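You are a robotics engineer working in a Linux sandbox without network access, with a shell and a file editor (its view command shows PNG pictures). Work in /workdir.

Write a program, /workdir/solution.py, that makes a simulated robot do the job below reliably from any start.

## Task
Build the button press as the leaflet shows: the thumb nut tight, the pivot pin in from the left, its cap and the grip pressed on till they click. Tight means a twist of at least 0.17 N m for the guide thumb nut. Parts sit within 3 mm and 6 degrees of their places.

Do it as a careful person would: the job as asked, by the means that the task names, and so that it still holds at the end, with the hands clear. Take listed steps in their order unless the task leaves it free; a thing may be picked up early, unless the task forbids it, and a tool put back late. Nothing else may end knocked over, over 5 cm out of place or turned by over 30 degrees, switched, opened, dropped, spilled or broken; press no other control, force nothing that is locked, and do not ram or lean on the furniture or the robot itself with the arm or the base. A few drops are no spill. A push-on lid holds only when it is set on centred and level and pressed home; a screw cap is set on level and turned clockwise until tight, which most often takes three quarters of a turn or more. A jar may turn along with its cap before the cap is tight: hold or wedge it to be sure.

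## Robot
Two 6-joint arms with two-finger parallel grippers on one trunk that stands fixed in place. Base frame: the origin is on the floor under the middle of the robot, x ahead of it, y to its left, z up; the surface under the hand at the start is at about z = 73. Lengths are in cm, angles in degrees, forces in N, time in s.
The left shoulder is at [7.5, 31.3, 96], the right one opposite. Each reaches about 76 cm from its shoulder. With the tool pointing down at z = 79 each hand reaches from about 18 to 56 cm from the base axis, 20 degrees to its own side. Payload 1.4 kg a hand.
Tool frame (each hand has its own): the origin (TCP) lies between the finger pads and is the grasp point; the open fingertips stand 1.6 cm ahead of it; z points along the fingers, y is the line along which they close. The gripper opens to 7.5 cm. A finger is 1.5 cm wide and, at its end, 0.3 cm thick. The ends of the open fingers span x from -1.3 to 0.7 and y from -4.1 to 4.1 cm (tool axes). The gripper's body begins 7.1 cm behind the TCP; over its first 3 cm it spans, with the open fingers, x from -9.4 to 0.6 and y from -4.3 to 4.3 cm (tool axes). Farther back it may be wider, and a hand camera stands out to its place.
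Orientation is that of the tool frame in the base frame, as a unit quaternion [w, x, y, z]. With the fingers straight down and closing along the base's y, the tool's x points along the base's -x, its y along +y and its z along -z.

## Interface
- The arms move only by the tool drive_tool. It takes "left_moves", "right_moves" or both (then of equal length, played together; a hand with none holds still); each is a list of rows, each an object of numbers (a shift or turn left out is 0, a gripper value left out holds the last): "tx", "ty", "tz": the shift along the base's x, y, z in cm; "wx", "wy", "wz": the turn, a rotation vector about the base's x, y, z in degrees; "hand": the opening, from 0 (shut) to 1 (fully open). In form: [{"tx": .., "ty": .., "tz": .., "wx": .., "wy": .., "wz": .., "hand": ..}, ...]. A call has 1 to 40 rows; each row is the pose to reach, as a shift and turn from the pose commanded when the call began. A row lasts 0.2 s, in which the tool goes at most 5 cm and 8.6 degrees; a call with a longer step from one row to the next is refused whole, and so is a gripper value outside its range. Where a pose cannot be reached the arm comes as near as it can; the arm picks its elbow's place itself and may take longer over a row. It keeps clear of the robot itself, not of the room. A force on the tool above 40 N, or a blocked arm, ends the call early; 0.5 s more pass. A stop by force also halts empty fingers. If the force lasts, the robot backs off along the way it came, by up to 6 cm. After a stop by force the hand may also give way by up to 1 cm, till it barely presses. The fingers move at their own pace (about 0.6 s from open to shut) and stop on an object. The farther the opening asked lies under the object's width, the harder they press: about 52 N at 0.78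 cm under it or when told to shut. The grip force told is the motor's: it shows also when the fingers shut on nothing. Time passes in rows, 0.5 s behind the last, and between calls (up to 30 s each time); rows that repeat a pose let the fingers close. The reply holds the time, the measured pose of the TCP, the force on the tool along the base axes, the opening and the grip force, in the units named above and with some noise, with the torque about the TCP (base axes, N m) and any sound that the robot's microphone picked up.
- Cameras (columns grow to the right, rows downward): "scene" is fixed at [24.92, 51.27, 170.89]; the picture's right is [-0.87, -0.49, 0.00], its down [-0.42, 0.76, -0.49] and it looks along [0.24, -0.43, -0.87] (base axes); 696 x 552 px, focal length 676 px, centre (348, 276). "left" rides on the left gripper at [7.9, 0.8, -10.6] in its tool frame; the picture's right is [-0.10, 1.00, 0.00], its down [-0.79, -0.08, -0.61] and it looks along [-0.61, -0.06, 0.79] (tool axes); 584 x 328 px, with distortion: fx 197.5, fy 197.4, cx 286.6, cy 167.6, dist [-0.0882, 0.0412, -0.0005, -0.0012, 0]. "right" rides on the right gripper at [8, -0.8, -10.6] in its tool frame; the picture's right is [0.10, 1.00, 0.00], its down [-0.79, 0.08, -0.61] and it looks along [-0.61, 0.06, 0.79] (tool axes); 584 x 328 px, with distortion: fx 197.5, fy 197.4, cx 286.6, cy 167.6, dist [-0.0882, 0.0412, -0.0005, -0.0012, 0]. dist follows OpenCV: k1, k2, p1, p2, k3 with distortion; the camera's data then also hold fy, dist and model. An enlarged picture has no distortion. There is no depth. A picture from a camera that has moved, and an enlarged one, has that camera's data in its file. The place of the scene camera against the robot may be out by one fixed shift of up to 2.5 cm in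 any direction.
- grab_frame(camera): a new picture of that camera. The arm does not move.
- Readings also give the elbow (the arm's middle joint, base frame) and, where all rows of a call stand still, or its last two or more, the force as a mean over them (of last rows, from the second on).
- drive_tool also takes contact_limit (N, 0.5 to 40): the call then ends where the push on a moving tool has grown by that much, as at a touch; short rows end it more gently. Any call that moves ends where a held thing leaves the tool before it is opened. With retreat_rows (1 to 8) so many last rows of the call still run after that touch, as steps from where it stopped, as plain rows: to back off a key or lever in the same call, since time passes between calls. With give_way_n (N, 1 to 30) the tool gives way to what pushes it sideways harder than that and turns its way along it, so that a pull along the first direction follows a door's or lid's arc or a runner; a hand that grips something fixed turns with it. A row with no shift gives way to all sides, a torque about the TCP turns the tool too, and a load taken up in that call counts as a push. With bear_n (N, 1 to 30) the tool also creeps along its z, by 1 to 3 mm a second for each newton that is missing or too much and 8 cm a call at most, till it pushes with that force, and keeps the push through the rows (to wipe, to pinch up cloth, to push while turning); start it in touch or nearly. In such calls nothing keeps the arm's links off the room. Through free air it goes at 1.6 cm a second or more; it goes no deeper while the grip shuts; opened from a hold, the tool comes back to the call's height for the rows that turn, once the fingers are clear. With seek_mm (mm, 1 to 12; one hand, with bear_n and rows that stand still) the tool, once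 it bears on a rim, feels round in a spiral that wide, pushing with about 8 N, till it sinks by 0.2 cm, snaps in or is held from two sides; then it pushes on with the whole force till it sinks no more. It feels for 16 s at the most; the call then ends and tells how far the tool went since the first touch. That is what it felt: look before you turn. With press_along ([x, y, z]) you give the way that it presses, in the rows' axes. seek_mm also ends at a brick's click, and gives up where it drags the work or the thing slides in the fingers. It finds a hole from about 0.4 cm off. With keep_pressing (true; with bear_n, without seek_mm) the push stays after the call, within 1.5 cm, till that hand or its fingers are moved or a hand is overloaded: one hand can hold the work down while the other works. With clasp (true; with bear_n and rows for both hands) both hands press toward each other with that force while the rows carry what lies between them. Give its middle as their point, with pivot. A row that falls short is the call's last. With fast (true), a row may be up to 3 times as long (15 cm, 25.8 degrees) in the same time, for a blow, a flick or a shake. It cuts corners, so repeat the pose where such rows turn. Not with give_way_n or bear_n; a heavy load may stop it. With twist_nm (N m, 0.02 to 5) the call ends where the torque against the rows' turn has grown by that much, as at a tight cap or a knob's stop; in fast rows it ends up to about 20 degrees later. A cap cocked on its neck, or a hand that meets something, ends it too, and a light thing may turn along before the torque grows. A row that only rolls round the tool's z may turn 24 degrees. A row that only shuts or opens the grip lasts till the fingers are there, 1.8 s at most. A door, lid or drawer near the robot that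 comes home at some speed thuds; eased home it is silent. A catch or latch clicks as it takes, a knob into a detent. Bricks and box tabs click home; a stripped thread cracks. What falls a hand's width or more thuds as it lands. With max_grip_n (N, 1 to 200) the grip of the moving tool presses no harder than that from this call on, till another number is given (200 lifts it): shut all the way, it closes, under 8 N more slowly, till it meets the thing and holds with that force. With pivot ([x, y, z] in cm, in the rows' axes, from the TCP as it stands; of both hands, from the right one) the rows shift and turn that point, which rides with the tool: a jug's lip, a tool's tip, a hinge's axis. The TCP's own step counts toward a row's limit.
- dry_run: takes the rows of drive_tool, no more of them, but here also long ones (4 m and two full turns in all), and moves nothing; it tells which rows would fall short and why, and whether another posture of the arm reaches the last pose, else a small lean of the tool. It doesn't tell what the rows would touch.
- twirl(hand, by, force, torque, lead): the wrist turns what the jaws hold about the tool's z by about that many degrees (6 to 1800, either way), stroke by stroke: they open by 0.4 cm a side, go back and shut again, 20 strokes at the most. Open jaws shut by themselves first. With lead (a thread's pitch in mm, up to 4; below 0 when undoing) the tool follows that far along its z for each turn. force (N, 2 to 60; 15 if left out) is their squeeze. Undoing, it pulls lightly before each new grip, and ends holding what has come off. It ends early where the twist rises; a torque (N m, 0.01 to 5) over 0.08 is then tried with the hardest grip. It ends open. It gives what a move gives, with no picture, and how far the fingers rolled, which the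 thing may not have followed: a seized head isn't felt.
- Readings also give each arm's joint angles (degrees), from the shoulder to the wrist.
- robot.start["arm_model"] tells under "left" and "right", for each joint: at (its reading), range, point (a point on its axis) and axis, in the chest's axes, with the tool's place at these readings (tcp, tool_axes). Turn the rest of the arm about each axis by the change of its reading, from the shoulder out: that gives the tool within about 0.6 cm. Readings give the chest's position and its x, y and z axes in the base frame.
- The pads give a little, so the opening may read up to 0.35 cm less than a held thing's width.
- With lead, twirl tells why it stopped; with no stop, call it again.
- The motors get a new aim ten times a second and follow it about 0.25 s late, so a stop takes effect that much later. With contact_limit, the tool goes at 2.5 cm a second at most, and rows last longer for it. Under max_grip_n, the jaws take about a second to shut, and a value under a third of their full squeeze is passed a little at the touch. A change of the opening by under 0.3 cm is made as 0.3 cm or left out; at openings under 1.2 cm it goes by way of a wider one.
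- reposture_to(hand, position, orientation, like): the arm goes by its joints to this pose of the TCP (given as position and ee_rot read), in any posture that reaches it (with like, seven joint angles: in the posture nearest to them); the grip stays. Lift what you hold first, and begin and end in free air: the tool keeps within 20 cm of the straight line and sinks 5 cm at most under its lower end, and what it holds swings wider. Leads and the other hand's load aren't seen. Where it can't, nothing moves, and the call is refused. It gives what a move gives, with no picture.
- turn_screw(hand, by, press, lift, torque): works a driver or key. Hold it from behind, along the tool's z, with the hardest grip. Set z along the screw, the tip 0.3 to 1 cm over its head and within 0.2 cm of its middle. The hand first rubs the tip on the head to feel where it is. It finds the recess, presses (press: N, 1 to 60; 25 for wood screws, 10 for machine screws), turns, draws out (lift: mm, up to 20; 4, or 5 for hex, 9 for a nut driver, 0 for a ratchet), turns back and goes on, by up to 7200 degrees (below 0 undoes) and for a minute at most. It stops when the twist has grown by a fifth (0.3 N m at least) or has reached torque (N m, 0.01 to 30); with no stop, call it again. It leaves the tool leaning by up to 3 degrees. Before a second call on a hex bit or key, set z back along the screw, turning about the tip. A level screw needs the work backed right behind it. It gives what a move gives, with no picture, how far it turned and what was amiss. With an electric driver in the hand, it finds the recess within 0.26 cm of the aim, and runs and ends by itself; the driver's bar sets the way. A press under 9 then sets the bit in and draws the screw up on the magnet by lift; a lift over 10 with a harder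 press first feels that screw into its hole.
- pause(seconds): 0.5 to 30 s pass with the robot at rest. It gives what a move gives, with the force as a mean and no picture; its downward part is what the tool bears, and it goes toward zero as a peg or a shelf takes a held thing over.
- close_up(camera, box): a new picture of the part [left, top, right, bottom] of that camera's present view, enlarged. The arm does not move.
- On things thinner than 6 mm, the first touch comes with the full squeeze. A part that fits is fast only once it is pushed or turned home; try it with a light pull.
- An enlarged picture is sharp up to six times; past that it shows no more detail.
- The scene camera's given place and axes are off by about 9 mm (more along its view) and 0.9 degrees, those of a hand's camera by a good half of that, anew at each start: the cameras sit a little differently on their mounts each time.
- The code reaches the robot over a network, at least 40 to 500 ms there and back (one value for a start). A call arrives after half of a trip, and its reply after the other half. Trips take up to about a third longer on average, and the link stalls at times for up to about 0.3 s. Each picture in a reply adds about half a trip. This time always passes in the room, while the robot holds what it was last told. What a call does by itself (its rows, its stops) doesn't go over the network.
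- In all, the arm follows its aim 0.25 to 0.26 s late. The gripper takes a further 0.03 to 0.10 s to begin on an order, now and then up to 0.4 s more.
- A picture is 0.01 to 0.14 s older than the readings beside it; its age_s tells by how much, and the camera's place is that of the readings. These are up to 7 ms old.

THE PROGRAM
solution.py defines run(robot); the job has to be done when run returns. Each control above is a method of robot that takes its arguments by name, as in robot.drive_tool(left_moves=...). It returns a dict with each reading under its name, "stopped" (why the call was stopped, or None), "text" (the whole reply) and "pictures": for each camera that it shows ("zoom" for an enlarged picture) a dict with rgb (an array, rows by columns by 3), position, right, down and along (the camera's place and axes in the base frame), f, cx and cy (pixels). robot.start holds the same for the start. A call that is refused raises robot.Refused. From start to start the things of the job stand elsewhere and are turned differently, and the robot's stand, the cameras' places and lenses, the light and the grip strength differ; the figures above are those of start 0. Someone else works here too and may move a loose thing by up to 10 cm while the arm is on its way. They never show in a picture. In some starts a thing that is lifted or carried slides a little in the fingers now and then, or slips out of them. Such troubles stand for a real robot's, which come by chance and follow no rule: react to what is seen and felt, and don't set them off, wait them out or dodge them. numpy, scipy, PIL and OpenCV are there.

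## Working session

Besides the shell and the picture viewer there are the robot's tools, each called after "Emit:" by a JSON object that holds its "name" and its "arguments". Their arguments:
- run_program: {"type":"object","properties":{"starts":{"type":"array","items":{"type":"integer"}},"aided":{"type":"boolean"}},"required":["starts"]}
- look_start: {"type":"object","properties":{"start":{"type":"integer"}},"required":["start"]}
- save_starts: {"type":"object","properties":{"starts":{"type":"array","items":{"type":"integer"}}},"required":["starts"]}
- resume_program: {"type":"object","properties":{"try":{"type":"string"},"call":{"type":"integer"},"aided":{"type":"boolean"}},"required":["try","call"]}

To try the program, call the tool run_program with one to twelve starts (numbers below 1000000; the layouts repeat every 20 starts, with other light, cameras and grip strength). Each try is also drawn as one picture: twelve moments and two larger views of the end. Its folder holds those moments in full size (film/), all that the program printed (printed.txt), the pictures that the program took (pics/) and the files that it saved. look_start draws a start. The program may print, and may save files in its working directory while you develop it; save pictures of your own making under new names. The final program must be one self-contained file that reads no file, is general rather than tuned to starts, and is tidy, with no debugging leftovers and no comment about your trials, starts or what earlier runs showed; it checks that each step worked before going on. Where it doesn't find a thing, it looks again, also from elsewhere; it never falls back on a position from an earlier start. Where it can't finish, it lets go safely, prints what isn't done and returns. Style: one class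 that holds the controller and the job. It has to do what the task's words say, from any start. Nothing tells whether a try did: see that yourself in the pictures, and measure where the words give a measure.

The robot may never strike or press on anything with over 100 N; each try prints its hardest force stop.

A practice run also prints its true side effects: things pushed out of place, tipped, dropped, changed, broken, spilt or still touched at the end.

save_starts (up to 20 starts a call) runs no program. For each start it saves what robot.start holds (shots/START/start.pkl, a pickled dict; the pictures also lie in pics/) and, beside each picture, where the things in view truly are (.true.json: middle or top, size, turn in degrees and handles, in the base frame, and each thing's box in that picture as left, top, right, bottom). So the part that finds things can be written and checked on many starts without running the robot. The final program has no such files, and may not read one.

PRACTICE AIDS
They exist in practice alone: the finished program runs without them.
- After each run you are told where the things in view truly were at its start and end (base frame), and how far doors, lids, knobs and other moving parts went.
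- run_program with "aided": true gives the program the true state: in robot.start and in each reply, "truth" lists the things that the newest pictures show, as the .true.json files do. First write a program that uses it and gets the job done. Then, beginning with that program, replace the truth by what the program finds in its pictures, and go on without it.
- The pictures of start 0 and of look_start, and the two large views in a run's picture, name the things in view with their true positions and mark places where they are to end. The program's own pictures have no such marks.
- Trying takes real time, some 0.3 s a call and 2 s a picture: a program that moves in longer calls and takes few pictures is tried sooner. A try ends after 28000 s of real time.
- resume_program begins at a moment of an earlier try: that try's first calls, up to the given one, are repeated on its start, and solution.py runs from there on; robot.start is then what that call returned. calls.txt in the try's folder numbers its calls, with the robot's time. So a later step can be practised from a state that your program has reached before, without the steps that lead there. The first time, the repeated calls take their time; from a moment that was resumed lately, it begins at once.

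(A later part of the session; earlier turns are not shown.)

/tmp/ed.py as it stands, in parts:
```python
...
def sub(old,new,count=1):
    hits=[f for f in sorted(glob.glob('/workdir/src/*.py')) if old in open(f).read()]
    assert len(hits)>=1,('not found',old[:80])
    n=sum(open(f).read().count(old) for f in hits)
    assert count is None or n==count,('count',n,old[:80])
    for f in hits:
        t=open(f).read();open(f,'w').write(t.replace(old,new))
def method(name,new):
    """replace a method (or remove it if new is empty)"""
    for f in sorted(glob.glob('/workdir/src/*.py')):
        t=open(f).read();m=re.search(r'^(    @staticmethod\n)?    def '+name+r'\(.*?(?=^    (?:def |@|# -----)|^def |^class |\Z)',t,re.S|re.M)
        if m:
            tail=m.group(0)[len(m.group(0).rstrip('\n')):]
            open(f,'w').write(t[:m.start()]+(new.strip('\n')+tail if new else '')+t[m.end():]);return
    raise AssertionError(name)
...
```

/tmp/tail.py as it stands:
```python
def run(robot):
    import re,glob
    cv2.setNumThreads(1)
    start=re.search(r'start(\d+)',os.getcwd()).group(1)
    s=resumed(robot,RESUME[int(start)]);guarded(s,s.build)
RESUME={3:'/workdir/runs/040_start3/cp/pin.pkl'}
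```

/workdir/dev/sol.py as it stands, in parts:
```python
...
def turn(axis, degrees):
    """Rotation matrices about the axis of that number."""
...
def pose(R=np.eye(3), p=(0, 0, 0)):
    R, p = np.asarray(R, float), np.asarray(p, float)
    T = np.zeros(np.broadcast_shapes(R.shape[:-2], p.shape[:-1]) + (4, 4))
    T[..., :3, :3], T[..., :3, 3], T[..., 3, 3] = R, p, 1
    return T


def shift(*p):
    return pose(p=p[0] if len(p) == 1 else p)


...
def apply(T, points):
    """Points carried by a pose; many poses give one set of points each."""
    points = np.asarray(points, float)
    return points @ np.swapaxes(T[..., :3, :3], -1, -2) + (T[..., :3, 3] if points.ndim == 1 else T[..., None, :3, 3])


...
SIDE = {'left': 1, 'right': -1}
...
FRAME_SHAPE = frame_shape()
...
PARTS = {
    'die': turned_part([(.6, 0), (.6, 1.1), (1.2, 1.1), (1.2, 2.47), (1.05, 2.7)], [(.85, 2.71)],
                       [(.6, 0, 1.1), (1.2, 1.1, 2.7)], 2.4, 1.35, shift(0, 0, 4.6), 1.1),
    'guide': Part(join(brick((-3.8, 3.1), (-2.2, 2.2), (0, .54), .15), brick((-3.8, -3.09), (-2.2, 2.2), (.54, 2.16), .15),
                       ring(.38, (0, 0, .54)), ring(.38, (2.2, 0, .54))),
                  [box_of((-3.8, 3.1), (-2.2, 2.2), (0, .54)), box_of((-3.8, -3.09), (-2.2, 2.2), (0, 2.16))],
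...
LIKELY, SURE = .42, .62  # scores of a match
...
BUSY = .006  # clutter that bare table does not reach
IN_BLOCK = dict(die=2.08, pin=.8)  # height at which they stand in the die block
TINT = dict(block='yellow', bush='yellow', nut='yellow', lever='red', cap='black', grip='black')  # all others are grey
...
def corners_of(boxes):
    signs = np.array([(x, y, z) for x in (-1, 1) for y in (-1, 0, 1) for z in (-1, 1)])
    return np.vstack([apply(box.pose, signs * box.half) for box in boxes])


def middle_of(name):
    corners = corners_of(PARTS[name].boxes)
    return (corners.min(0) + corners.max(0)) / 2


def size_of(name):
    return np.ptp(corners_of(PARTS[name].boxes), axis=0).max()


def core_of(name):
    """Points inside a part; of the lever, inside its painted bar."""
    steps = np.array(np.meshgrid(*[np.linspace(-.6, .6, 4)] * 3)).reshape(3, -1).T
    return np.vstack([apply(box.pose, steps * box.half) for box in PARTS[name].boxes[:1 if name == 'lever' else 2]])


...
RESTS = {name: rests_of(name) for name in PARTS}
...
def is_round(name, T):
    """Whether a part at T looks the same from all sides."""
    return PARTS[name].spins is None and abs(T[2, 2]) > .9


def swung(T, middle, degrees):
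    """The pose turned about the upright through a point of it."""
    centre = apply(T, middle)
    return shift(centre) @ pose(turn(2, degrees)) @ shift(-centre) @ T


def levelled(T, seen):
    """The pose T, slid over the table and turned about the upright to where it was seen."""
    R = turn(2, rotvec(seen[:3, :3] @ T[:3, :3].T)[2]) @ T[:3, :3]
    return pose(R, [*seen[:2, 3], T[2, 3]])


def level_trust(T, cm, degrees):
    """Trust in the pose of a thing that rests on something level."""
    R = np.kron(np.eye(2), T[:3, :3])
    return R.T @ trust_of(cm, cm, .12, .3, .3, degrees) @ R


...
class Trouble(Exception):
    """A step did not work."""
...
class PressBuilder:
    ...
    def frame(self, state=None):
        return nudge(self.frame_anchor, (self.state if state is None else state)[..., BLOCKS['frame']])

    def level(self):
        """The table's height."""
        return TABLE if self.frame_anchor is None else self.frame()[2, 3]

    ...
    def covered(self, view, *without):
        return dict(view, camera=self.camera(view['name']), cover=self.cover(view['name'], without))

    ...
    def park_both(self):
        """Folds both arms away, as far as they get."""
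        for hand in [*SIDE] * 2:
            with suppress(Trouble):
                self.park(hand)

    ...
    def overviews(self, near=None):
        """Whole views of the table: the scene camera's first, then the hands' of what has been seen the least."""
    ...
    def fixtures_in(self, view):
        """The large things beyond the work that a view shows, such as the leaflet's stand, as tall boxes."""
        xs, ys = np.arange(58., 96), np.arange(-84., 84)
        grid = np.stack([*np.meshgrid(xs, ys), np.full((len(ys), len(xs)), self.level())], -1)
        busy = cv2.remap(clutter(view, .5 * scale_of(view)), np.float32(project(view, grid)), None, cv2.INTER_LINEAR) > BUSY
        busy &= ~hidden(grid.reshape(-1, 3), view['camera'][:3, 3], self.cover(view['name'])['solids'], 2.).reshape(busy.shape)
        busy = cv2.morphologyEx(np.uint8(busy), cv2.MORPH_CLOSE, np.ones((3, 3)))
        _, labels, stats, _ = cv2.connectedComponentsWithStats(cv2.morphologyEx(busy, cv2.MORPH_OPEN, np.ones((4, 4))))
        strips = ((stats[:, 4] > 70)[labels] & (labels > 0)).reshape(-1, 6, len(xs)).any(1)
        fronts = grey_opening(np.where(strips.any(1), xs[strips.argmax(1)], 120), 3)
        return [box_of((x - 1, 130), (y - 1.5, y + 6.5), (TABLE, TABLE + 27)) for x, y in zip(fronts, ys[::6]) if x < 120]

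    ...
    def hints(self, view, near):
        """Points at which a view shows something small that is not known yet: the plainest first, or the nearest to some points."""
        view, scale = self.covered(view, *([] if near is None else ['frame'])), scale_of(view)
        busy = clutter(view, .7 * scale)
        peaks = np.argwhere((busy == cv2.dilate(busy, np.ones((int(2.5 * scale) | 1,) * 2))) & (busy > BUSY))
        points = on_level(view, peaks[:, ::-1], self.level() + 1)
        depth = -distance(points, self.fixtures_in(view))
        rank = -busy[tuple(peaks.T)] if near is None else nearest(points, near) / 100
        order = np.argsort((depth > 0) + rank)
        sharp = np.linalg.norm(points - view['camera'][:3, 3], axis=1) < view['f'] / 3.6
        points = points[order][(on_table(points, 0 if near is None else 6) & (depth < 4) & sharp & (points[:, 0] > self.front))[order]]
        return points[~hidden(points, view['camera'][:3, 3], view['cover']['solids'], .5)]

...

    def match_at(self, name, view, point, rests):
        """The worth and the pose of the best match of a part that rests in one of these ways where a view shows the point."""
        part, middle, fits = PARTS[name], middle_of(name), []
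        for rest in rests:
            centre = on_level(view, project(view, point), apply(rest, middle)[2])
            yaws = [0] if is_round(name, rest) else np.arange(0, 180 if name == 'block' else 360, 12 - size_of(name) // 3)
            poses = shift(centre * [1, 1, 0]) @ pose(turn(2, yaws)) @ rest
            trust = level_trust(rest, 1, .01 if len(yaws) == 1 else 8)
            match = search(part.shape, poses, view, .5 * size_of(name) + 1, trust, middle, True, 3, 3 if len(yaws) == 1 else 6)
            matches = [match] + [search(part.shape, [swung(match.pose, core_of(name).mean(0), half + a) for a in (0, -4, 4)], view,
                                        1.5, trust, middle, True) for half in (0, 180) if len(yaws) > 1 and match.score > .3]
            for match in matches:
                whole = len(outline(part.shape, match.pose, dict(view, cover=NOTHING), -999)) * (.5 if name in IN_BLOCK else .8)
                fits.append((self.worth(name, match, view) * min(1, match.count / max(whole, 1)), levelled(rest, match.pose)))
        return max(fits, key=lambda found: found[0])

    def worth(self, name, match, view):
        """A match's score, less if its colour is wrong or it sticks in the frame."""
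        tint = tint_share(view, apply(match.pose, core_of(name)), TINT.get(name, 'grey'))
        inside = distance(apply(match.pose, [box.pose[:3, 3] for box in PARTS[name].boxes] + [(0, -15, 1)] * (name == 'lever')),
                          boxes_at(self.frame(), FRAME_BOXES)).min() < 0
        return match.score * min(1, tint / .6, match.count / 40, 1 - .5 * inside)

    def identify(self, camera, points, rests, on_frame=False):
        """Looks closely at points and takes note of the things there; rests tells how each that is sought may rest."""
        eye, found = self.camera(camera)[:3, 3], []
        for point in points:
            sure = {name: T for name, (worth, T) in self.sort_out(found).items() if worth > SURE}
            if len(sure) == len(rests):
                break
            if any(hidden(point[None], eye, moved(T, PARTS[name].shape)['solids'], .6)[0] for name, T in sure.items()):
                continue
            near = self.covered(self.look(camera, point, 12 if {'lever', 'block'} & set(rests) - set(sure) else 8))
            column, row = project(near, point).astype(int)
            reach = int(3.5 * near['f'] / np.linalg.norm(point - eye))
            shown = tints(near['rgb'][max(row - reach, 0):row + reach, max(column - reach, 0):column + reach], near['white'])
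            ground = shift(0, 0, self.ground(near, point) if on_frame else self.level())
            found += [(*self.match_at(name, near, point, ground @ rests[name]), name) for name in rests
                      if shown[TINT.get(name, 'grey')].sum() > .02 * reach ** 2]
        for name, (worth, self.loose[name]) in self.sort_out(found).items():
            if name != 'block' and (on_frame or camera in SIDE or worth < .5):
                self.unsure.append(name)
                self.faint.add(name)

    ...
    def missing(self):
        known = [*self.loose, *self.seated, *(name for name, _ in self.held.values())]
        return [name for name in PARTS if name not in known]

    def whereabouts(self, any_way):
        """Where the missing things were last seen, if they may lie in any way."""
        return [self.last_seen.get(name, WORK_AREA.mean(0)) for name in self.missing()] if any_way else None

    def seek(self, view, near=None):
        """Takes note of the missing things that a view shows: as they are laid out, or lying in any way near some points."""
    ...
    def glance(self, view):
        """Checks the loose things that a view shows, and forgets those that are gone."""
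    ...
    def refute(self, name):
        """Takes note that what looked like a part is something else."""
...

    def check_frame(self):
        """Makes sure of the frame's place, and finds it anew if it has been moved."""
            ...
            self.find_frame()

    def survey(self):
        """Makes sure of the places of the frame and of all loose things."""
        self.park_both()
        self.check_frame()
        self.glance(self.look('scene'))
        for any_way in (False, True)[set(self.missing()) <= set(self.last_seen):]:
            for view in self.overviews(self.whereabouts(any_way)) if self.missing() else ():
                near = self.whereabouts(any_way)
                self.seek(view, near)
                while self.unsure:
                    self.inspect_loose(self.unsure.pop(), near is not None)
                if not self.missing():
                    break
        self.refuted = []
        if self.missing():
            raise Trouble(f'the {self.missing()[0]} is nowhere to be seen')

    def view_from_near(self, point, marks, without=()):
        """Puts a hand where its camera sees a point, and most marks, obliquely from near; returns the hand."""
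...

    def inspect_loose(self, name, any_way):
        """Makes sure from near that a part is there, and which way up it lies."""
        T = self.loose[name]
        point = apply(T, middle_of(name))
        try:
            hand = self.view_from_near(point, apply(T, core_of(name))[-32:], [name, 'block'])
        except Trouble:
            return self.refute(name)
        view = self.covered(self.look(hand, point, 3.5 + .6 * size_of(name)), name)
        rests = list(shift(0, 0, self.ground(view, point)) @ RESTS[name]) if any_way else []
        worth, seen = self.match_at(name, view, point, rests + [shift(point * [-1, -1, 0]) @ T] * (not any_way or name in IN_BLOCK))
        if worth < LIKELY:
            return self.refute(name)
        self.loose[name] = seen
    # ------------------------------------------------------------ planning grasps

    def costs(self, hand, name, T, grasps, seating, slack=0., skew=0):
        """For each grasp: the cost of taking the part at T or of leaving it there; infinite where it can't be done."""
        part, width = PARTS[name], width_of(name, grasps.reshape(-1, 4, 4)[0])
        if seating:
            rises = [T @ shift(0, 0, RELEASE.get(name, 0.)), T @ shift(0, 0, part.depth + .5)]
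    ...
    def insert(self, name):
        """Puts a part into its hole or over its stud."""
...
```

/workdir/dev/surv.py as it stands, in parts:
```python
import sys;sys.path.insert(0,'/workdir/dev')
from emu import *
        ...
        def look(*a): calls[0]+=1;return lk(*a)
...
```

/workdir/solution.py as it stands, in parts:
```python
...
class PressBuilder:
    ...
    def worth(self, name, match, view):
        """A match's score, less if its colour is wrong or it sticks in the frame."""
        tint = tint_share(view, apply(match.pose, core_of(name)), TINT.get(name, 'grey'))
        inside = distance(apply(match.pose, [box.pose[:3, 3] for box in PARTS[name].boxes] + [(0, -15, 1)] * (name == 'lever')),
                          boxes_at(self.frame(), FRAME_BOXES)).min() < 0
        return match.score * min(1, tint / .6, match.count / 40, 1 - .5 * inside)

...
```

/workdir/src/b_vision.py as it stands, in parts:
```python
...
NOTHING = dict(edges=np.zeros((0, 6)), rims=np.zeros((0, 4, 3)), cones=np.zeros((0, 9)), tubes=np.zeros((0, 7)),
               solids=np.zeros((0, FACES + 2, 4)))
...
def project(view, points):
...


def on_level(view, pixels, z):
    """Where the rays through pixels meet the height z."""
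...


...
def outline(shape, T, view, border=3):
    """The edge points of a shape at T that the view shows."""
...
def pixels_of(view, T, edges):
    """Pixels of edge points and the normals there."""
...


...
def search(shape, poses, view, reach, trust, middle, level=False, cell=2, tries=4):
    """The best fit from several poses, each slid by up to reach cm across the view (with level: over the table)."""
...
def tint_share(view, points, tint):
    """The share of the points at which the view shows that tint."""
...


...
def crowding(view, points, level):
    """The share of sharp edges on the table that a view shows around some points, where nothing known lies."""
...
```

```bash
cd /workdir; cat > /tmp/e5.py <<'E'
import sys;sys.path.insert(0,'/workdir/dev')
from ed import *
p='/workdir/src/b_vision.py';s=open(p).read()
s+='''

def shared_edges(view, shape, T, other, place):
    """The share of a shape's outline at T that runs along the outline of another shape."""
    uv, normals = pixels_of(view, T, outline(shape, T, view))
    others, across = pixels_of(view, place, outline(other, place, dict(view, cover=NOTHING)))
    cm = view['f'] / np.linalg.norm(T[:3, 3] - view['camera'][:3, 3])
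    near = np.linalg.norm(uv[:, None] - others, axis=2) < .25 * cm
    return (near & (np.abs(normals @ across.T) > .95)).any(1).sum() / max(len(uv), 1)
'''
open(p,'w').write(s)
method('match_at','''    def match_at(self, name, view, point, rests):
        """The worth and the pose of the best match of a part that rests in one of these ways where a view shows the point."""
        part, middle, fits = PARTS[name], middle_of(name), []
        for rest in rests:
            centre = on_level(view, project(view, point), apply(rest, middle)[2])
            yaws = [0] if is_round(name, rest) else np.arange(0, 180 if name == 'block' else 360, 12 - size_of(name) // 3)
            poses = shift(centre * [1, 1, 0]) @ pose(turn(2, yaws)) @ rest
            trust = level_trust(rest, 1, .01 if len(yaws) == 1 else 8)
            match = search(part.shape, poses, view, .5 * size_of(name) + 1, trust, middle, True, 3, 3 if len(yaws) == 1 else 6)
            matches = [match] + [search(part.shape, [swung(match.pose, core_of(name).mean(0), half + a) for a in (0, -4, 4)], view,
                                        1.5, trust, middle, True) for half in (0, 180) if len(yaws) > 1 and match.score > .3]
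            fits += [(self.worth(name, match, view) * self.credit(name, match, view), levelled(rest, match.pose)) for match in matches]
        return max(fits, key=lambda found: found[0])

    def credit(self, name, match, view):
        """How far a new match is believed: less if much of it is hidden, if it stands in a pattern or borrows the frame's edges."""
        part, T = PARTS[name], match.pose
        if match.score < LIKELY:
            return 0.
        whole = len(outline(part.shape, T, dict(view, cover=NOTHING), -999))
        if name in IN_BLOCK and T[2, 2] > .9:
            return min(1, 2 * match.count / whole)
        crowd = crowding(view, apply(T, corners_of(part.boxes)), self.level())
        borrowed = shared_edges(view, part.shape, T, FRAME_SHAPE, self.frame())
        return min(1, 1.25 * match.count / whole) * min(1, 1.15 - 2.5 * crowd) * min(1, 1.1 - borrowed)
''')
sub('''        tint = tint_share(view, apply(match.pose, core_of(name)), TINT.get(name, 'grey'))
''','''        core = apply(match.pose, core_of(name))
        tint = max(tint_share(view, core, TINT.get(name, 'grey')), .5 * tint_share(view, core, 'grey') * (name == 'cap'))
''')
sub("stats[:, 4] > 70","stats[:, 4] > 140")
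sub("(depth < 4)","(depth < 7)")
sub('''            found += [(*self.match_at(name, near, point, ground @ rests[name]), name) for name in rests
                      if shown[TINT.get(name, 'grey')].sum() > .02 * reach ** 2]''','''            found += [(*self.match_at(name, near, point, ground @ rests[name]), name) for name in rests
                      if shown[TINT.get(name, 'grey')].sum() > .02 * reach ** 2]''')
sub("camera in SIDE or worth < .5):","camera in SIDE or worth < .55):")
method('survey','''    def survey(self):
        """Makes sure of the places of the frame and of all loose things."""
        self.park_both()
        self.check_frame()
        self.glance(self.look('scene'))
        for any_way in (False, True)[set(self.missing()) <= set(self.last_seen):]:
            for view in self.overviews(self.whereabouts(any_way)) if self.missing() else ():
                self.seek(view, self.whereabouts(any_way))
                if view['name'] == 'scene' and not any_way and set(self.missing()) & set(ALIKE):
                    self.unsure += [name for name in ALIKE if name in self.loose and name not in self.unsure]
                while self.unsure:
                    self.inspect_loose(self.unsure.pop(), any_way)
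                if not self.missing():
                    break
        self.refuted = []
        if self.missing():
            raise Trouble(f'the {self.missing()[0]} is nowhere to be seen')
''')
method('inspect_loose','''    def inspect_loose(self, name, any_way):
        """Makes sure from near that a part is there, that it is not a missing one of like size, and which way up it lies."""
        T = self.loose[name]
        point = apply(T, middle_of(name))
        try:
            hand = self.view_from_near(point, apply(T, core_of(name))[-32:], [name, 'block'])
        except Trouble:
            return self.refute(name)
        view = self.covered(self.look(hand, point, 3.5 + .6 * size_of(name)), name)
        ground = shift(0, 0, self.ground(view, point))
        rests = {other: list(ground @ RESTS[other][:None if any_way else 1]) for other in ALIKE
                 if other in self.missing() and name in ALIKE}
        as_found = [shift(point * [-1, -1, 0]) @ T] * (not any_way or name in IN_BLOCK)
        rests[name] = as_found + list(ground @ RESTS[name]) * any_way
        worth, seen, best = max(((*self.match_at(other, view, point, rests[other]), other) for other in rests), key=lambda found: found[0])
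        if worth < LIKELY or best != name:
            self.refute(name)
        if worth > LIKELY:
            self.loose[best] = seen
''')
sub('''IN_BLOCK = ''','''ALIKE = 'nut', 'bush', 'spring', 'cap'  # small and round, so that one may be taken for another from afar
IN_BLOCK = ''')
E
python /tmp/e5.py; export OMP_NUM_THREADS=1 OPENBLAS_NUM_THREADS=1; python build.py dev/full.py; cd dev; head -30 emu.py | cut -c1-200; timeout 550 python surv.py 0
```

```text
"""offline survey emulation from runs/037*"""
from off import *
class Emu:
    Refused=Exception
    def __init__(s,n):
        s.d=pickle.load(open(f'/workdir/runs/037_start{n}/survey.pkl','rb'));s.start=dict(pickle.load(open(f'/workdir/shots/{n%20}/start.pkl','rb')),pictures=s.d['lens']);s.k=0
    def close_up(s,camera,box):
        tiles=s.d['tiles'][s.k][2];p0=tiles[0][1];H,W=p0['rgb'].shape[:2]
        if list(box)==tiles[0][0]: return dict(text='',pictures=dict(zoom=p0))
        L=s.d['lens'][camera];z=W/(box[2]-box[0]);m=(np.array([box[0]+box[2],box[1]+box[3]])/2-[L['cx'],L['cy']])/L['f'];r=m.copy();k1,k2=L.get('dist',(0,0))[:2]
        for _ in range(9): q=r@r;r=m/(1+k1*q+k2*q*q)
        f=L['f']*z;cx,cy=W/2-f*r[0],H/2-f*r[1];u,v=np.meshgrid((np.arange(W)+.5-cx)/f,(np.arange(H)+.5-cy)/f);out=np.zeros((H,W,3),np.uint8)
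        for _,p in tiles:
            x,y=np.float32(u*p['f']+p['cx']-.5),np.float32(v*p['f']+p['cy']-.5);ok=(x>-.6)&(y>-.6)&(x<W-.4)&(y<H-.4)
            if ok.any(): out[ok]=cv2.remap(p['rgb'],x,y,cv2.INTER_LINEAR,borderMode=cv2.BORDER_REPLICATE)[ok]
        return dict(text='',pictures=dict(zoom=dict(p0,rgb=out,f=f,cx=cx,cy=cy)))
STARTS=[21,22,25,26,27,28,30,33,34,36,37,39]
def emu(n):
    r=Emu(n);s=PressBuilder(r);s.mounts=s.mounts
    def goto(k):
        r.k=k;cam,read,tiles=r.d['tiles'][k];s.read=dict(read);s.gap={h:7.5 for h in SIDE}
        if cam in SIDE: s.mounts[cam]=inverse(forward(cam,read[cam]))@s.told_camera(tiles[0][1])
        return cam
    s.goto=goto;goto(0);t=make(n%20);t.robot.truth.update(r.d['truth']);t.true_parts();s.true=t;return s
21 scene 71s 44p: die 71/0 guide 72/58 nut 76/0 bush 68/0 spring 50/0 ram 66/15 lever 77/0 pin 49/47 cap 84/57 grip 64/28 block 84/0 
22 scene 50s 36p: die 72/0 guide 63/58 nut 74/0 bush 75/0 spring 54/0 ram 72/0 lever 69/0 pin 65/0 cap 0/48? grip 72/0 block 80/0 
25 scene 31s 26p: die 53/0 guide 65/46 nut 73/0 bush 78/0 spring 58/0 ram 0/0? lever 74/0 pin 62/0 cap 63/52 grip 71/2 block 62/27 
26 scene 39s 24p: die 64/0 guide 71/39 nut 78/0 bush 80/0 spring 59/0 ram 73/0 lever 80/0 pin 61/0 cap 68/55 grip 72/7 block 75/0 
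27 scene 55s 38p: die 78/0 guide 64/50 nut 72/0 bush 76/0 spring 62/0 ram 76/0 lever 76/0 pin 62/0 cap 82/52 grip 66/3 block 85/0 
28 scene 48s 32p: die 75/0 guide 68/15 nut 77/0 bush 0/0? spring 61/0 ram 78/0 lever 83/0 pin 64/0 cap 80/62 grip 22/11? block 76/0 
30 scene 13s 10p: die 72/0 guide 71/0 nut 74/0 bush 79/0 spring 62/0 ram 76/0 lever 70/0 pin 66/0 cap 65/60 grip 77/0 block 83/0 
33 scene 71s 42p: die 66/0 guide 66/0 nut 77/0 bush 75/0 spring 52/0 ram 66/0 lever 70/0 pin 59/0 cap 71/47 grip 69/15 block 81/0 
34 scene 84s 43p: die 72/0 guide 72/0 nut 78/0 bush 65/0 spring 61/0 ram 61/0 lever 73/0 pin 60/0 cap 0/57? grip 81/14 block 81/0 
36 scene 67s 40p: die 75/0 guide 72/0 nut 82/0 bush 70/0 spring 59/0 ram 69/0 lever 77/0 pin 60/0 cap 81/56 grip 72/22 block 80/0 
37 scene 66s 41p: die 72/0 guide 65/40 nut 70/0 bush 76/0 spring 57/0 ram 70/22 lever 70/0 pin 57/0 cap 64/51 grip 74/23 block 81/0 
39 scene 67s 42p: die 83/0 guide 74/45 nut 78/0 bush 63/0 spring 59/0? ram 72/0 lever 68/0 pin 61/0 cap 0/62!! grip 71/18 block 82/0 
```

```bash
cd /workdir; cat > /tmp/e6.py <<'E'
import sys;sys.path.insert(0,'/workdir/dev')
from ed import *
sub("return match.score * min(1, tint / .6, match.count / 40, 1 - .5 * inside)","return match.score * min(1, tint / .6, match.count / 40, 1 - .5 * inside) * (1.25 if name == 'spring' else 1)")
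sub('''"""A match's score, less if its colour is wrong or it sticks in the frame."""''','''"""A match's score: less if its colour is wrong or it sticks in the frame, more for the coil, which never fits closely."""''')
sub("        if match.score < LIKELY:\n            return 0.\n","        if match.score < .3:\n            return 0.\n")
sub('''        return min(1, 1.25 * match.count / whole) * min''','''        return min(1, 1.25 * match.count / whole) * min''')
E
python /tmp/e6.py; export OMP_NUM_THREADS=1 OPENBLAS_NUM_THREADS=1; python build.py dev/full.py; cp dev/full.py solution.py 2>/dev/null; cat build.py; cat res.sh; tail -5 solution.py
```

```text
#!/usr/bin/env python3
"""build.py [tail.py]: src/*.py -> dev/sol.py and solution.py (with the dev tail if given)"""
import sys,glob
code=''.join(open(f).read() for f in sorted(glob.glob('/workdir/src/*.py')))
open('/workdir/dev/sol.py','w').write(code)
if len(sys.argv)>1: code+='\n\n'+open('/workdir/dev/spy.py').read()+'\n'+open(sys.argv[1]).read()
open('/workdir/solution.py','w').write(code)
#!/bin/bash
# res.sh RUN TAG : build a resume solution
cd /workdir; s=${1##*start}; (cat dev/res.py; echo "RESUME={$s:'/workdir/runs/$1/cp/$2.pkl'}"; [ -n "$3" ] && cat $3) > /tmp/tail.py; python build.py /tmp/tail.py; grep "CHECKPOINT $2 " runs/$1/log.txt
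def run(robot):
    cv2.setNumThreads(1);s=Spy(robot);guarded(s,s.build)
```

```bash
cd /workdir; python build.py dev/full.py; wc -l solution.py; cp -r src /tmp/src_046
```

```text
2942 solution.py
```

Emit:
{"name": "run_program", "arguments": {"starts": [81,84,86,89,99,82,93,94,87,88], "aided": true}}

```text
start 81: the program ran to its end; ended at 1800 s after 1202 calls; force stops 0; side effects: none; picture: runs/046_start81/film.png
truly, at the start (base frame, cm): press frame middle [51.7, -5.7, 85.1], turned -13.0 degrees; lower die middle [53.2, 13.9, 76.4], turned -87.0 degrees; guide bush middle [45.1, 13.9, 74.8], turned -98.0 degrees; return spring middle [61.7, 10.2, 74.2], turned 133.0 degrees; press ram middle [41.1, 29.5, 78.0], turned -163.0 degrees; press lever middle [35.7, -30.1, 74.0], turned 11.0 degrees; pivot pin middle [53.0, 19.4, 77.0], turned -87.0 degrees; edge guide middle [73.7, -26.5, 74.1], turned -77.0 degrees; pivot cap middle [52.7, -29.3, 73.8], turned 89.0 degrees; lever grip middle [46.2, -32.4, 74.4], turned 27.0 degrees; guide thumb nut middle [61.5, -23.9, 73.9], turned -149.0 degrees; pink coat button middle [61.2, 53.2, 74.2], turned 146.0 degrees; blue coat button middle [61.3, 57.5, 74.2], turned -82.0 degrees
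truly, at the end (base frame, cm): press frame middle [47.1, -7.6, 85.1], turned -86.0 degrees; lower die middle [42.7, -6.1, 78.9], turned 18.0 degrees; guide bush middle [42.7, -6.1, 89.5], turned -136.0 degrees; return spring middle [42.7, -6.0, 92.5], turned 108.0 degrees; press ram middle [42.7, -6.1, 89.7], turned 152.0 degrees; press lever middle [40.8, -6.6, 95.7], turned -84.0 degrees; pivot pin middle [48.3, -5.6, 95.7], turned -176.0 degrees; edge guide middle [43.1, -12.4, 79.8], turned -86.0 degrees; pivot cap middle [48.5, -8.5, 95.7], turned 4.0 degrees; lever grip middle [31.8, -7.5, 95.6], turned -86.0 degrees; guide thumb nut middle [43.2, -12.7, 80.2], turned 149.0 degrees
Trying again, as the nut is not at its place
The press is built.

start 84: the program ran to its end; ended at 1508 s after 967 calls; force stops 0; side effects: none; picture: runs/046_start84/film.png
truly, at the start (base frame, cm): press frame middle [52.7, -7.7, 85.1], turned 168.0 degrees; lower die middle [55.6, 12.5, 76.4], turned -73.0 degrees; guide bush middle [37.9, 23.2, 74.8], turned -123.0 degrees; return spring middle [35.0, 4.1, 74.2], turned -68.0 degrees; press ram middle [67.5, 24.3, 78.0], turned -103.0 degrees; press lever middle [36.9, -27.3, 74.0], turned 2.0 degrees; pivot pin middle [53.9, 17.8, 77.0], turned -73.0 degrees; edge guide middle [72.0, -46.7, 74.1], turned 36.0 degrees; pivot cap middle [54.9, -26.8, 73.8], turned 25.0 degrees; lever grip middle [58.3, -35.4, 74.4], turned -27.0 degrees; guide thumb nut middle [45.7, -26.8, 73.9], turned -115.0 degrees
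truly, at the end (base frame, cm): press frame middle [47.0, -10.1, 85.1], turned -87.0 degrees; lower die middle [42.7, -8.6, 78.9], turned -101.0 degrees; guide bush middle [42.6, -8.5, 89.5], turned -132.0 degrees; return spring middle [42.6, -8.5, 92.5], turned 62.0 degrees; press ram middle [42.6, -8.6, 89.7], turned -140.0 degrees; press lever middle [40.7, -8.6, 95.7], turned -87.0 degrees; pivot pin middle [48.2, -8.2, 95.7], turned 3.0 degrees; edge guide middle [42.9, -14.8, 79.8], turned -87.0 degrees; pivot cap middle [48.4, -11.1, 95.7], turned 3.0 degrees; lever grip middle [31.7, -9.0, 95.6], turned 107.0 degrees; guide thumb nut middle [43.0, -15.1, 80.2], turned -94.0 degrees
The press is built.

start 86: the program ran to its end; ended at 1733 s after 969 calls; force stops 0; side effects: none; picture: runs/046_start86/film.png
truly, at the start (base frame, cm): press frame middle [59.2, -26.2, 85.1], turned -12.0 degrees; lower die middle [55.7, 4.3, 76.4], turned -79.0 degrees; guide bush middle [41.4, 5.5, 74.8], turned 66.0 degrees; return spring middle [28.6, -5.5, 74.2], turned 37.0 degrees; press ram middle [46.2, 13.4, 78.0], turned 60.0 degrees; press lever middle [35.6, -31.1, 74.0], turned 3.0 degrees; pivot pin middle [54.7, 9.7, 77.0], turned -79.0 degrees; edge guide middle [66.3, -48.2, 74.1], turned -58.0 degrees; pivot cap middle [41.0, -17.9, 73.8], turned -30.0 degrees; lever grip middle [37.1, -48.1, 74.4], turned -71.0 degrees; guide thumb nut middle [52.3, -43.8, 73.9], turned 140.0 degrees; pink coat button middle [56.2, 43.2, 74.2], turned 146.0 degrees; blue coat button middle [56.3, 47.5, 74.2], turned -82.0 degrees; black coat button middle [60.5, 43.1, 74.2], turned 12.0 degrees; teal coat button middle [60.3, 47.4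, 74.2], turned -28.0 degrees; shallow button tray middle [60.5, 47.5, 73.8], turned -90.0 degrees
truly, at the end (base frame, cm): press frame middle [47.1, -14.4, 85.1], turned -89.0 degrees; lower die middle [42.8, -12.7, 78.9], turned -77.0 degrees; guide bush middle [42.7, -12.8, 89.5], turned 16.0 degrees; return spring middle [42.6, -12.8, 92.5], turned -11.0 degrees; press ram middle [42.7, -12.8, 89.7], turned 36.0 degrees; press lever middle [40.8, -12.7, 95.7], turned -89.0 degrees; pivot pin middle [48.4, -12.5, 95.7], turned 1.0 degrees; edge guide middle [42.9, -19.0, 79.8], turned -90.0 degrees; pivot cap middle [48.4, -15.4, 95.7], turned -177.0 degrees; lever grip middle [31.8, -12.9, 95.6], turned -90.0 degrees; guide thumb nut middle [42.9, -19.3, 80.2], turned 177.0 degrees
The press is built.

start 89: the program ran to its end; ended at 3015 s after 2010 calls; force stops 0; side effects: none; picture: runs/046_start89/film.png
truly, at the start (base frame, cm): press frame middle [62.0, -15.2, 85.1], turned -19.0 degrees; lower die middle [51.5, 6.7, 76.4], turned -73.0 degrees; guide bush middle [36.7, 31.6, 74.8], turned -108.0 degrees; return spring middle [37.0, 15.2, 74.2], turned -69.0 degrees; press ram middle [32.7, 25.1, 78.0], turned -40.0 degrees; press lever middle [37.0, -31.6, 74.0], turned -13.0 degrees; pivot pin middle [49.8, 12.0, 77.0], turned -73.0 degrees; edge guide middle [61.1, -42.3, 74.1], turned -95.0 degrees; pivot cap middle [44.8, -9.8, 73.8], turned 96.0 degrees; lever grip middle [53.1, -51.1, 74.4], turned 3.0 degrees; guide thumb nut middle [56.3, -33.6, 73.9], turned 155.0 degrees; die block middle [49.8, 12.0, 74.6], turned -73.0 degrees; torn waist middle [39.0, -81.0, 74.7], turned -90.0 degrees
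truly, at the end (base frame, cm): press frame middle [47.4, -11.4, 85.1], turned -88.0 degrees; lower die middle [43.1, -9.8, 78.9], turned -21.0 degrees; guide bush middle [43.1, -9.8, 89.5], turned -111.0 degrees; return spring middle [42.9, -9.9, 92.5], turned -121.0 degrees; press ram middle [43.0, -9.9, 89.7], turned -73.0 degrees; press lever middle [41.0, -9.9, 95.7], turned -89.0 degrees; pivot pin middle [48.6, -8.7, 95.7], turned 3.0 degrees; edge guide middle [43.3, -16.0, 79.8], turned -88.0 degrees; pivot cap middle [52.0, -99.1, 74.0], turned 77.0 degrees; lever grip middle [51.2, -51.7, 74.4], turned -154.0 degrees; guide thumb nut middle [43.3, -16.4, 80.2], turned -177.0 degrees
Trying again, as the lever slipped out of the right hand
Trying again, as the die slipped out of the right hand
Trying again, as the cap is beside its place
Trying again, as the cap does not sit well
solution.py:1780: RuntimeWarning: Mean of empty slice.
  cost = 4 * hidden(marks, eye, solids, .4).mean() + abs(angle(eye - point, Z) - 50) / 50 + np.linalg.norm(eye - point) / 20
  ret = ret.dtype.type(ret / rcount)
Trying again, as the cap is not at its place
Trying again, as the cap is nowhere to be seen
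Trying again, as the cap is nowhere to be seen
Stopped, as there is no way to take the cap
Not done: cap, grip

start 99: the program ran to its end; ended at 1571 s after 1010 calls; force stops 0; side effects: none; picture: runs/046_start99/film.png
truly, at the start (base frame, cm): press frame middle [41.7, -12.4, 85.1], turned 168.0 degrees; lower die middle [61.4, 9.6, 76.4], turned -81.0 degrees; guide bush middle [39.7, 4.0, 74.8], turned -93.0 degrees; return spring middle [34.8, 3.8, 74.2], turned 170.0 degrees; press ram middle [40.5, 27.2, 78.0], turned -113.0 degrees; press lever middle [41.2, -38.8, 74.0], turned 21.0 degrees; pivot pin middle [60.5, 15.0, 77.0], turned -81.0 degrees; edge guide middle [69.0, -23.4, 74.1], turned -55.0 degrees; pivot cap middle [51.3, -32.2, 73.8], turned -121.0 degrees; lever grip middle [53.2, -45.6, 74.4], turned 103.0 degrees; guide thumb nut middle [59.7, -33.7, 73.9], turned 80.0 degrees; pink coat button middle [61.2, 48.2, 74.2], turned 146.0 degrees; blue coat button middle [61.3, 52.5, 74.2], turned -82.0 degrees
truly, at the end (base frame, cm): press frame middle [48.5, -8.9, 85.1], turned -83.0 degrees; guide bush middle [44.1, -7.7, 89.5], turned -175.0 degrees; return spring middle [44.1, -7.8, 92.5], turned 125.0 degrees; press ram middle [44.1, -7.7, 89.7], turned -160.0 degrees; press lever middle [42.1, -7.9, 95.7], turned -84.0 degrees; pivot pin middle [49.6, -6.9, 95.7], turned 7.0 degrees; edge guide middle [44.8, -13.9, 79.8], turned -82.0 degrees; pivot cap middle [50.0, -9.9, 95.7], turned -173.0 degrees; lever grip middle [33.2, -8.9, 95.6], turned -84.0 degrees; guide thumb nut middle [44.9, -14.3, 80.2], turned 140.0 degrees
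The press is built.

start 82: the program ran to its end; ended at 1509 s after 994 calls; force stops 1, the hardest at 40 N; side effects: none; picture: runs/046_start82/film.png
truly, at the start (base frame, cm): press frame middle [55.3, -4.8, 85.1], turned -90.0 degrees; lower die middle [60.2, 15.4, 76.4], turned -63.0 degrees; guide bush middle [36.0, 6.5, 74.8], turned -124.0 degrees; return spring middle [46.9, 12.0, 74.2], turned -127.0 degrees; press ram middle [37.9, 29.9, 78.0], turned -144.0 degrees; press lever middle [43.3, -29.5, 74.0], turned 17.0 degrees; pivot pin middle [57.7, 20.2, 77.0], turned -63.0 degrees; edge guide middle [33.1, -31.0, 74.1], turned 118.0 degrees; pivot cap middle [65.2, -19.9, 73.8], turned -95.0 degrees; lever grip middle [56.0, -34.9, 74.4], turned 178.0 degrees; guide thumb nut middle [50.7, -23.4, 73.9], turned -113.0 degrees; die block middle [57.7, 20.2, 74.6], turned -63.0 degrees; torn waist middle [39.0, -76.0, 74.7], turned -90.0 degrees; new waist middle [50.0, -76.0, 74.7], turned -90.0 degrees
truly, at the end (base frame, cm): press frame middle [48.0, -6.8, 85.1], turned -82.0 degrees; lower die middle [43.6, -6.0, 79.5], turned 86.0 degrees; guide bush middle [43.5, -5.6, 89.5], turned -163.0 degrees; return spring middle [43.5, -5.7, 92.5], turned -126.0 degrees; press ram middle [43.5, -5.6, 89.7], turned 165.0 degrees; press lever middle [41.3, -5.9, 95.7], turned -82.0 degrees; pivot pin middle [48.9, -4.8, 95.7], turned 8.0 degrees; edge guide middle [44.4, -11.9, 79.8], turned -82.0 degrees; pivot cap middle [49.3, -7.7, 95.7], turned -172.0 degrees; lever grip middle [32.4, -7.1, 95.6], turned -83.0 degrees; guide thumb nut middle [44.5, -12.2, 80.2], turned -102.0 degrees
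The press is built.

start 93: the program ran to its end; ended at 1818 s after 1249 calls; force stops 0; side effects: none; picture: runs/046_start93/film.png
truly, at the start (base frame, cm): press frame middle [66.9, -31.0, 85.1], turned -81.0 degrees; lower die middle [51.6, 8.4, 76.4], turned -67.0 degrees; guide bush middle [36.2, 33.5, 74.8], turned -135.0 degrees; return spring middle [37.9, 28.0, 74.2], turned -30.0 degrees; press ram middle [44.1, 28.5, 78.0], turned 171.0 degrees; press lever middle [38.0, -26.7, 74.0], turned -1.0 degrees; pivot pin middle [49.5, 13.5, 77.0], turned -67.0 degrees; edge guide middle [38.3, -5.3, 74.1], turned -66.0 degrees; pivot cap middle [43.6, -33.0, 73.8], turned 122.0 degrees; lever grip middle [44.2, -42.3, 74.4], turned 168.0 degrees; guide thumb nut middle [29.7, -38.6, 73.9], turned 57.0 degrees; die block middle [49.5, 13.5, 74.6], turned -67.0 degrees
truly, at the end (base frame, cm): press frame middle [45.3, -10.6, 85.1], turned -87.0 degrees; lower die middle [40.9, -9.1, 78.9], turned -84.0 degrees; guide bush middle [40.9, -9.1, 89.5], turned -175.0 degrees; return spring middle [40.7, -9.1, 92.5], turned -39.0 degrees; press ram middle [40.8, -9.1, 89.7], turned 119.0 degrees; press lever middle [38.9, -9.3, 95.7], turned -87.0 degrees; pivot pin middle [46.5, -8.7, 95.7], turned 3.0 degrees; edge guide middle [41.2, -15.3, 79.8], turned -87.0 degrees; pivot cap middle [46.6, -11.6, 95.7], turned 3.0 degrees; lever grip middle [30.0, -9.8, 95.6], turned -87.0 degrees; guide thumb nut middle [41.3, -15.7, 80.2], turned 96.0 degrees
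Trying again, as the left camera does not see the frame
Trying again, as the left camera does not see the frame
Trying again, as the left camera does not see the frame
The press is built.

start 94: the program ran to its end; ended at 1674 s after 1135 calls; force stops 0; side effects: none; picture: runs/046_start94/film.png
truly, at the start (base frame, cm): press frame middle [39.9, -15.8, 85.1], turned 90.0 degrees; lower die middle [56.9, 1.6, 76.4], turned -69.0 degrees; guide bush middle [30.8, 3.9, 74.8], turned 50.0 degrees; return spring middle [58.7, -20.1, 74.2], turned -87.0 degrees; press ram middle [46.0, 15.4, 78.0], turned 76.0 degrees; press lever middle [32.2, -38.7, 74.0], turned -23.0 degrees; pivot pin middle [54.9, 6.8, 77.0], turned -69.0 degrees; edge guide middle [42.8, -52.5, 74.1], turned 37.0 degrees; pivot cap middle [44.7, -32.0, 73.8], turned 20.0 degrees; lever grip middle [58.6, -60.3, 74.4], turned 104.0 degrees; guide thumb nut middle [61.8, -33.5, 73.9], turned 48.0 degrees; die block middle [54.9, 6.8, 74.6], turned -69.0 degrees
truly, at the end (base frame, cm): press frame middle [45.5, -15.0, 85.1], turned -85.0 degrees; lower die middle [41.1, -13.5, 78.9], turned -73.0 degrees; guide bush middle [41.1, -13.6, 89.5], turned -7.0 degrees; return spring middle [41.0, -13.6, 92.5], turned -95.0 degrees; press ram middle [41.1, -13.6, 89.7], turned 52.0 degrees; press lever middle [39.2, -14.0, 95.7], turned -83.0 degrees; pivot pin middle [46.7, -13.0, 95.7], turned 5.0 degrees; edge guide middle [41.6, -19.8, 79.8], turned -85.0 degrees; pivot cap middle [46.9, -15.9, 95.7], turned 5.0 degrees; lever grip middle [30.2, -15.1, 95.6], turned 98.0 degrees; guide thumb nut middle [41.7, -20.1, 80.2], turned 105.0 degrees
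Trying again, as the left hand was stopped on its way
The press is built.

start 87: the program ran to its end; ended at 2983 s after 2110 calls; force stops 0; side effects: none; picture: runs/046_start87/film.png
truly, at the start (base frame, cm): press frame middle [62.1, -14.6, 85.1], turned -94.0 degrees; lower die middle [44.4, 2.3, 76.4], turned -109.0 degrees; guide bush middle [41.7, 24.5, 74.8], turned 120.0 degrees; return spring middle [43.9, -10.9, 74.2], turned -163.0 degrees; press ram middle [55.9, 24.8, 78.0], turned 96.0 degrees; press lever middle [43.7, -34.9, 74.0], turned 4.0 degrees; pivot pin middle [46.3, 7.5, 77.0], turned -109.0 degrees; edge guide middle [67.7, -38.6, 74.1], turned -23.0 degrees; pivot cap middle [45.4, -21.1, 73.8], turned 81.0 degrees; lever grip middle [55.1, -44.2, 74.4], turned 36.0 degrees; guide thumb nut middle [54.9, -32.3, 73.9], turned -132.0 degrees
truly, at the end (base frame, cm): press frame middle [67.0, -19.5, 85.1], turned -94.0 degrees; lower die middle [44.9, 3.6, 76.4], turned -108.0 degrees; guide bush middle [41.7, 24.5, 74.8], turned 120.0 degrees; return spring middle [38.6, 10.5, 74.2], turned -143.0 degrees; press ram middle [55.9, 24.8, 78.0], turned 96.0 degrees; press lever middle [40.7, -52.1, 74.0], turned -34.0 degrees; pivot pin middle [46.6, 8.9, 77.0], turned -108.0 degrees; edge guide middle [67.7, -38.6, 74.1], turned -23.0 degrees; pivot cap middle [37.6, 1.8, 74.0], turned 97.0 degrees; lever grip middle [55.1, -44.2, 74.4], turned 36.0 degrees; guide thumb nut middle [34.9, -39.9, 73.9], turned -151.0 degrees
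Trying again, as the die could not be taken
Trying again, as the die could not be taken
Trying again, as the die could not be taken
Trying again, as the die could not be taken
Trying again, as the die could not be taken
Stopped, as the die could not be taken
Not done: die, guide, nut, bush, spring, ram, lever, pin, cap, grip

start 88: the program ran to its end; ended at 1546 s after 1001 calls; force stops 0; side effects: none; picture: runs/046_start88/film.png
truly, at the start (base frame, cm): press frame middle [53.9, 0.5, 85.1], turned -90.0 degrees; lower die middle [53.8, 25.8, 76.4], turned -57.0 degrees; guide bush middle [68.0, 18.2, 74.8], turned 65.0 degrees; return spring middle [33.0, 36.1, 74.2], turned -37.0 degrees; press ram middle [43.0, 35.0, 78.0], turned 120.0 degrees; press lever middle [34.7, -15.4, 74.0], turned 28.0 degrees; pivot pin middle [50.9, 30.4, 77.0], turned -57.0 degrees; edge guide middle [55.4, -22.5, 74.1], turned -77.0 degrees; pivot cap middle [61.3, -16.2, 73.8], turned 31.0 degrees; lever grip middle [42.0, -30.2, 74.4], turned 123.0 degrees; guide thumb nut middle [45.2, -18.1, 73.9], turned -73.0 degrees; die block middle [50.9, 30.4, 74.6], turned -57.0 degrees; torn waist middle [39.0, -71.0, 74.7], turned -90.0 degrees; new waist middle [50.0, -71.0, 74.7], turned -90.0 degrees
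truly, at the end (base frame, cm): press frame middle [45.4, -7.9, 85.1], turned -87.0 degrees; lower die middle [41.0, -6.3, 78.9], turned -104.0 degrees; guide bush middle [41.0, -6.3, 89.5], turned 32.0 degrees; return spring middle [40.9, -6.3, 92.5], turned -84.0 degrees; press ram middle [41.0, -6.3, 89.7], turned 69.0 degrees; press lever middle [39.0, -6.5, 95.7], turned -86.0 degrees; pivot pin middle [46.6, -5.9, 95.7], turned 3.0 degrees; edge guide middle [41.4, -12.6, 79.8], turned -88.0 degrees; pivot cap middle [46.7, -8.8, 95.8], turned 3.0 degrees; lever grip middle [30.1, -7.1, 95.6], turned -87.0 degrees; guide thumb nut middle [41.3, -12.9, 80.2], turned 20.0 degrees
The press is built.
```

```bash
cd /workdir; grep -n "STEP die" -A45 runs/046_start82/log.txt | cut -c1-200; grep "  ! " runs/046_start82/log.txt | grep -v twist | cut -c1-300
```

```text
72:[#161 t=253 real=552 cpu=103] STEP die
73-[#161 t=253 real=552 cpu=103] plan die left 30 w 2.4 skew 0 cost 3.8 (array([51., 38.]), array([-0.,  0.,  1.]))
74-   v113 die loose 0.66 [-0.1  -0.09 -0.12]
75-   v114 die loose 0.66 [-0.04  0.07  0.05]
76-   v115 left held True 0.59 [-0.02 -0.04  0.11] [-0.11  0.14 -0.06]
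77-[#171 t=272 real=561 cpu=103] take left die True gap 2.26 [-14.  57.  66.  30.  -8. -14.]
78-   v116 left held True 0.59 [-0.04  0.    0.06] [-0.17 -0.02  0.05]
79-[#177 t=283 real=569 cpu=104] set_down ['left'] None
80-[#177 t=283 real=569 cpu=104] plan die left 40 w 2.4 skew 0 cost 1.7 None
81-   v117 die loose 0.78 [ 0.05  0.07 -0.13]
82-   v118 die loose 0.76 [-0.02  0.09 -0.02]
83-   v119 left held True 0.80 [ 0.14  0.05 -0.06] [ 0.18 -0.31  0.02]
84-[#188 t=297 real=578 cpu=104] take left die True gap 2.26 [ 29.  61.  77.  50. -39.  80.]
85-   v120 left frame ok 0.69 [-0.02  0.01  0.01  0.02  0.   -0.05]
86-   v121 left held None 0.00 [-0. -0.  0.] [-0.  0.  0.]
87-   settle in 4
88-   v122 left frame ok 0.70 [ 0.01 -0.   -0.   -0.   -0.    0.01]
89-   v123 left held None 0.00 [0.01 0.   0.02] [ 0.   -0.02 -0.  ]
90-   settle in 4
91-   #204 rock [-0.04  0.23  0.94] -> [-0.21  0.06  0.07  1.22  0.46 -0.24] lag [-0.5 -1.2 -0.5 -0.7] [0.4 0.6 0.8 1.1]
92-[#204 t=325 real=599 cpu=105] enter ['left'] None
93-[#204 t=325 real=599 cpu=105] lower ['left'] True
94-   v124 left frame ok 0.65 [-0.   -0.   -0.   -0.01  0.   -0.01]
95-   v125 left held None 0.00 [-0.01 -0.   -0.01] [-0.01  0.02  0.  ]
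96-[#209 t=328 real=602 cpu=106] leave ['left'] None
97-   v126 left frame ok 0.55 [ 0.01 -0.01  0.01  0.   -0.01  0.01]
98-   v127 left focus die True 0.70 [-0.01 -0.04 -0.01  0.02 -0.02  0.  ]
99-[#214 t=340 real=611 cpu=107] see_seated ['die'] True
100-[#214 t=340 real=611 cpu=107] DONE die (array([-0.02, -0.01,  5.9 ]), 0, 68.0)
101-[#214 t=340 real=611 cpu=107] CHECKPOINT die call 214
102-   v128 scene frame ok 0.71 [-0.    0.01  0.01  0.01  0.01 -0.  ]
103-   v130 block loose 0.86 [-0.19  0.08 -0.08]
104-   v131 pin loose 0.67 [-0.17  0.07 -0.03]
105-   v132 ram loose 0.73 [ 0.05 -0.01  0.01]
106-   v133 guide loose 0.70 [-0.    0.01 -0.03]
107-   v134 bush loose 0.77 [ 0.03 -0.01  0.02]
108-   v135 spring loose 0.59 [ 0.04 -0.01 -0.04]
109-   v136 cap loose 0.66 [ 0.01 -0.03 -0.05]
110-   v137 lever loose 0.83 [-0.01 -0.01 -0.06]
111-[#225 t=348 real=627 cpu=110] survey 10 pics; sought [] errors {} frame [ 47.36  -7.11 -79.44] ([47.3, -7.1], -80.0, 0)
112-[#225 t=348 real=627 cpu=110] STEP guide
113-[#225 t=348 real=628 cpu=110] plan guide right 25 w 4.4 skew 0 cost 0.2 None
114-   v138 guide loose 0.66 [-0.12  0.51 -0.36]
115-   v139 guide loose 0.40 [-0.13 -0.02 -0.06]
116-   settle in 3
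117-   v140 right held True 0.59 [0.11 0.01 0.13] [-1.3   3.37  0.19]
   ! #465 drive_tool stopped in row 9 (right hand): the torque grew by the amount asked; the commanded pose is now the measured one ['stopped in row 9 (right hand): the torque grew by the amount asked; the commanded pose is now the measured one']
   ! #467 drive_tool stopped in row 4 (right hand): the torque grew by the amount asked; the commanded pose is now the measured one ['stopped in row 4 (right hand): the torque grew by the amount asked; the commanded pose is now the measured one']
   ! #469 drive_tool stopped in row 5 (right hand): the torque grew by the amount asked; the commanded pose is now the measured one ['stopped in row 5 (right hand): the torque grew by the amount asked; the commanded pose is now the measured one']
   ! #896 drive_tool None ['heard: snap']
   ! #987 drive_tool stopped in row 6 (right hand): the force on the tool passed its limit at 40 N (the readings are from after the stop); the commanded pose is now the measured one ['heard: snap', 'stopped in row 6 (right hand): the force on the tool passed its limit at 40 N (the readings are from 
```

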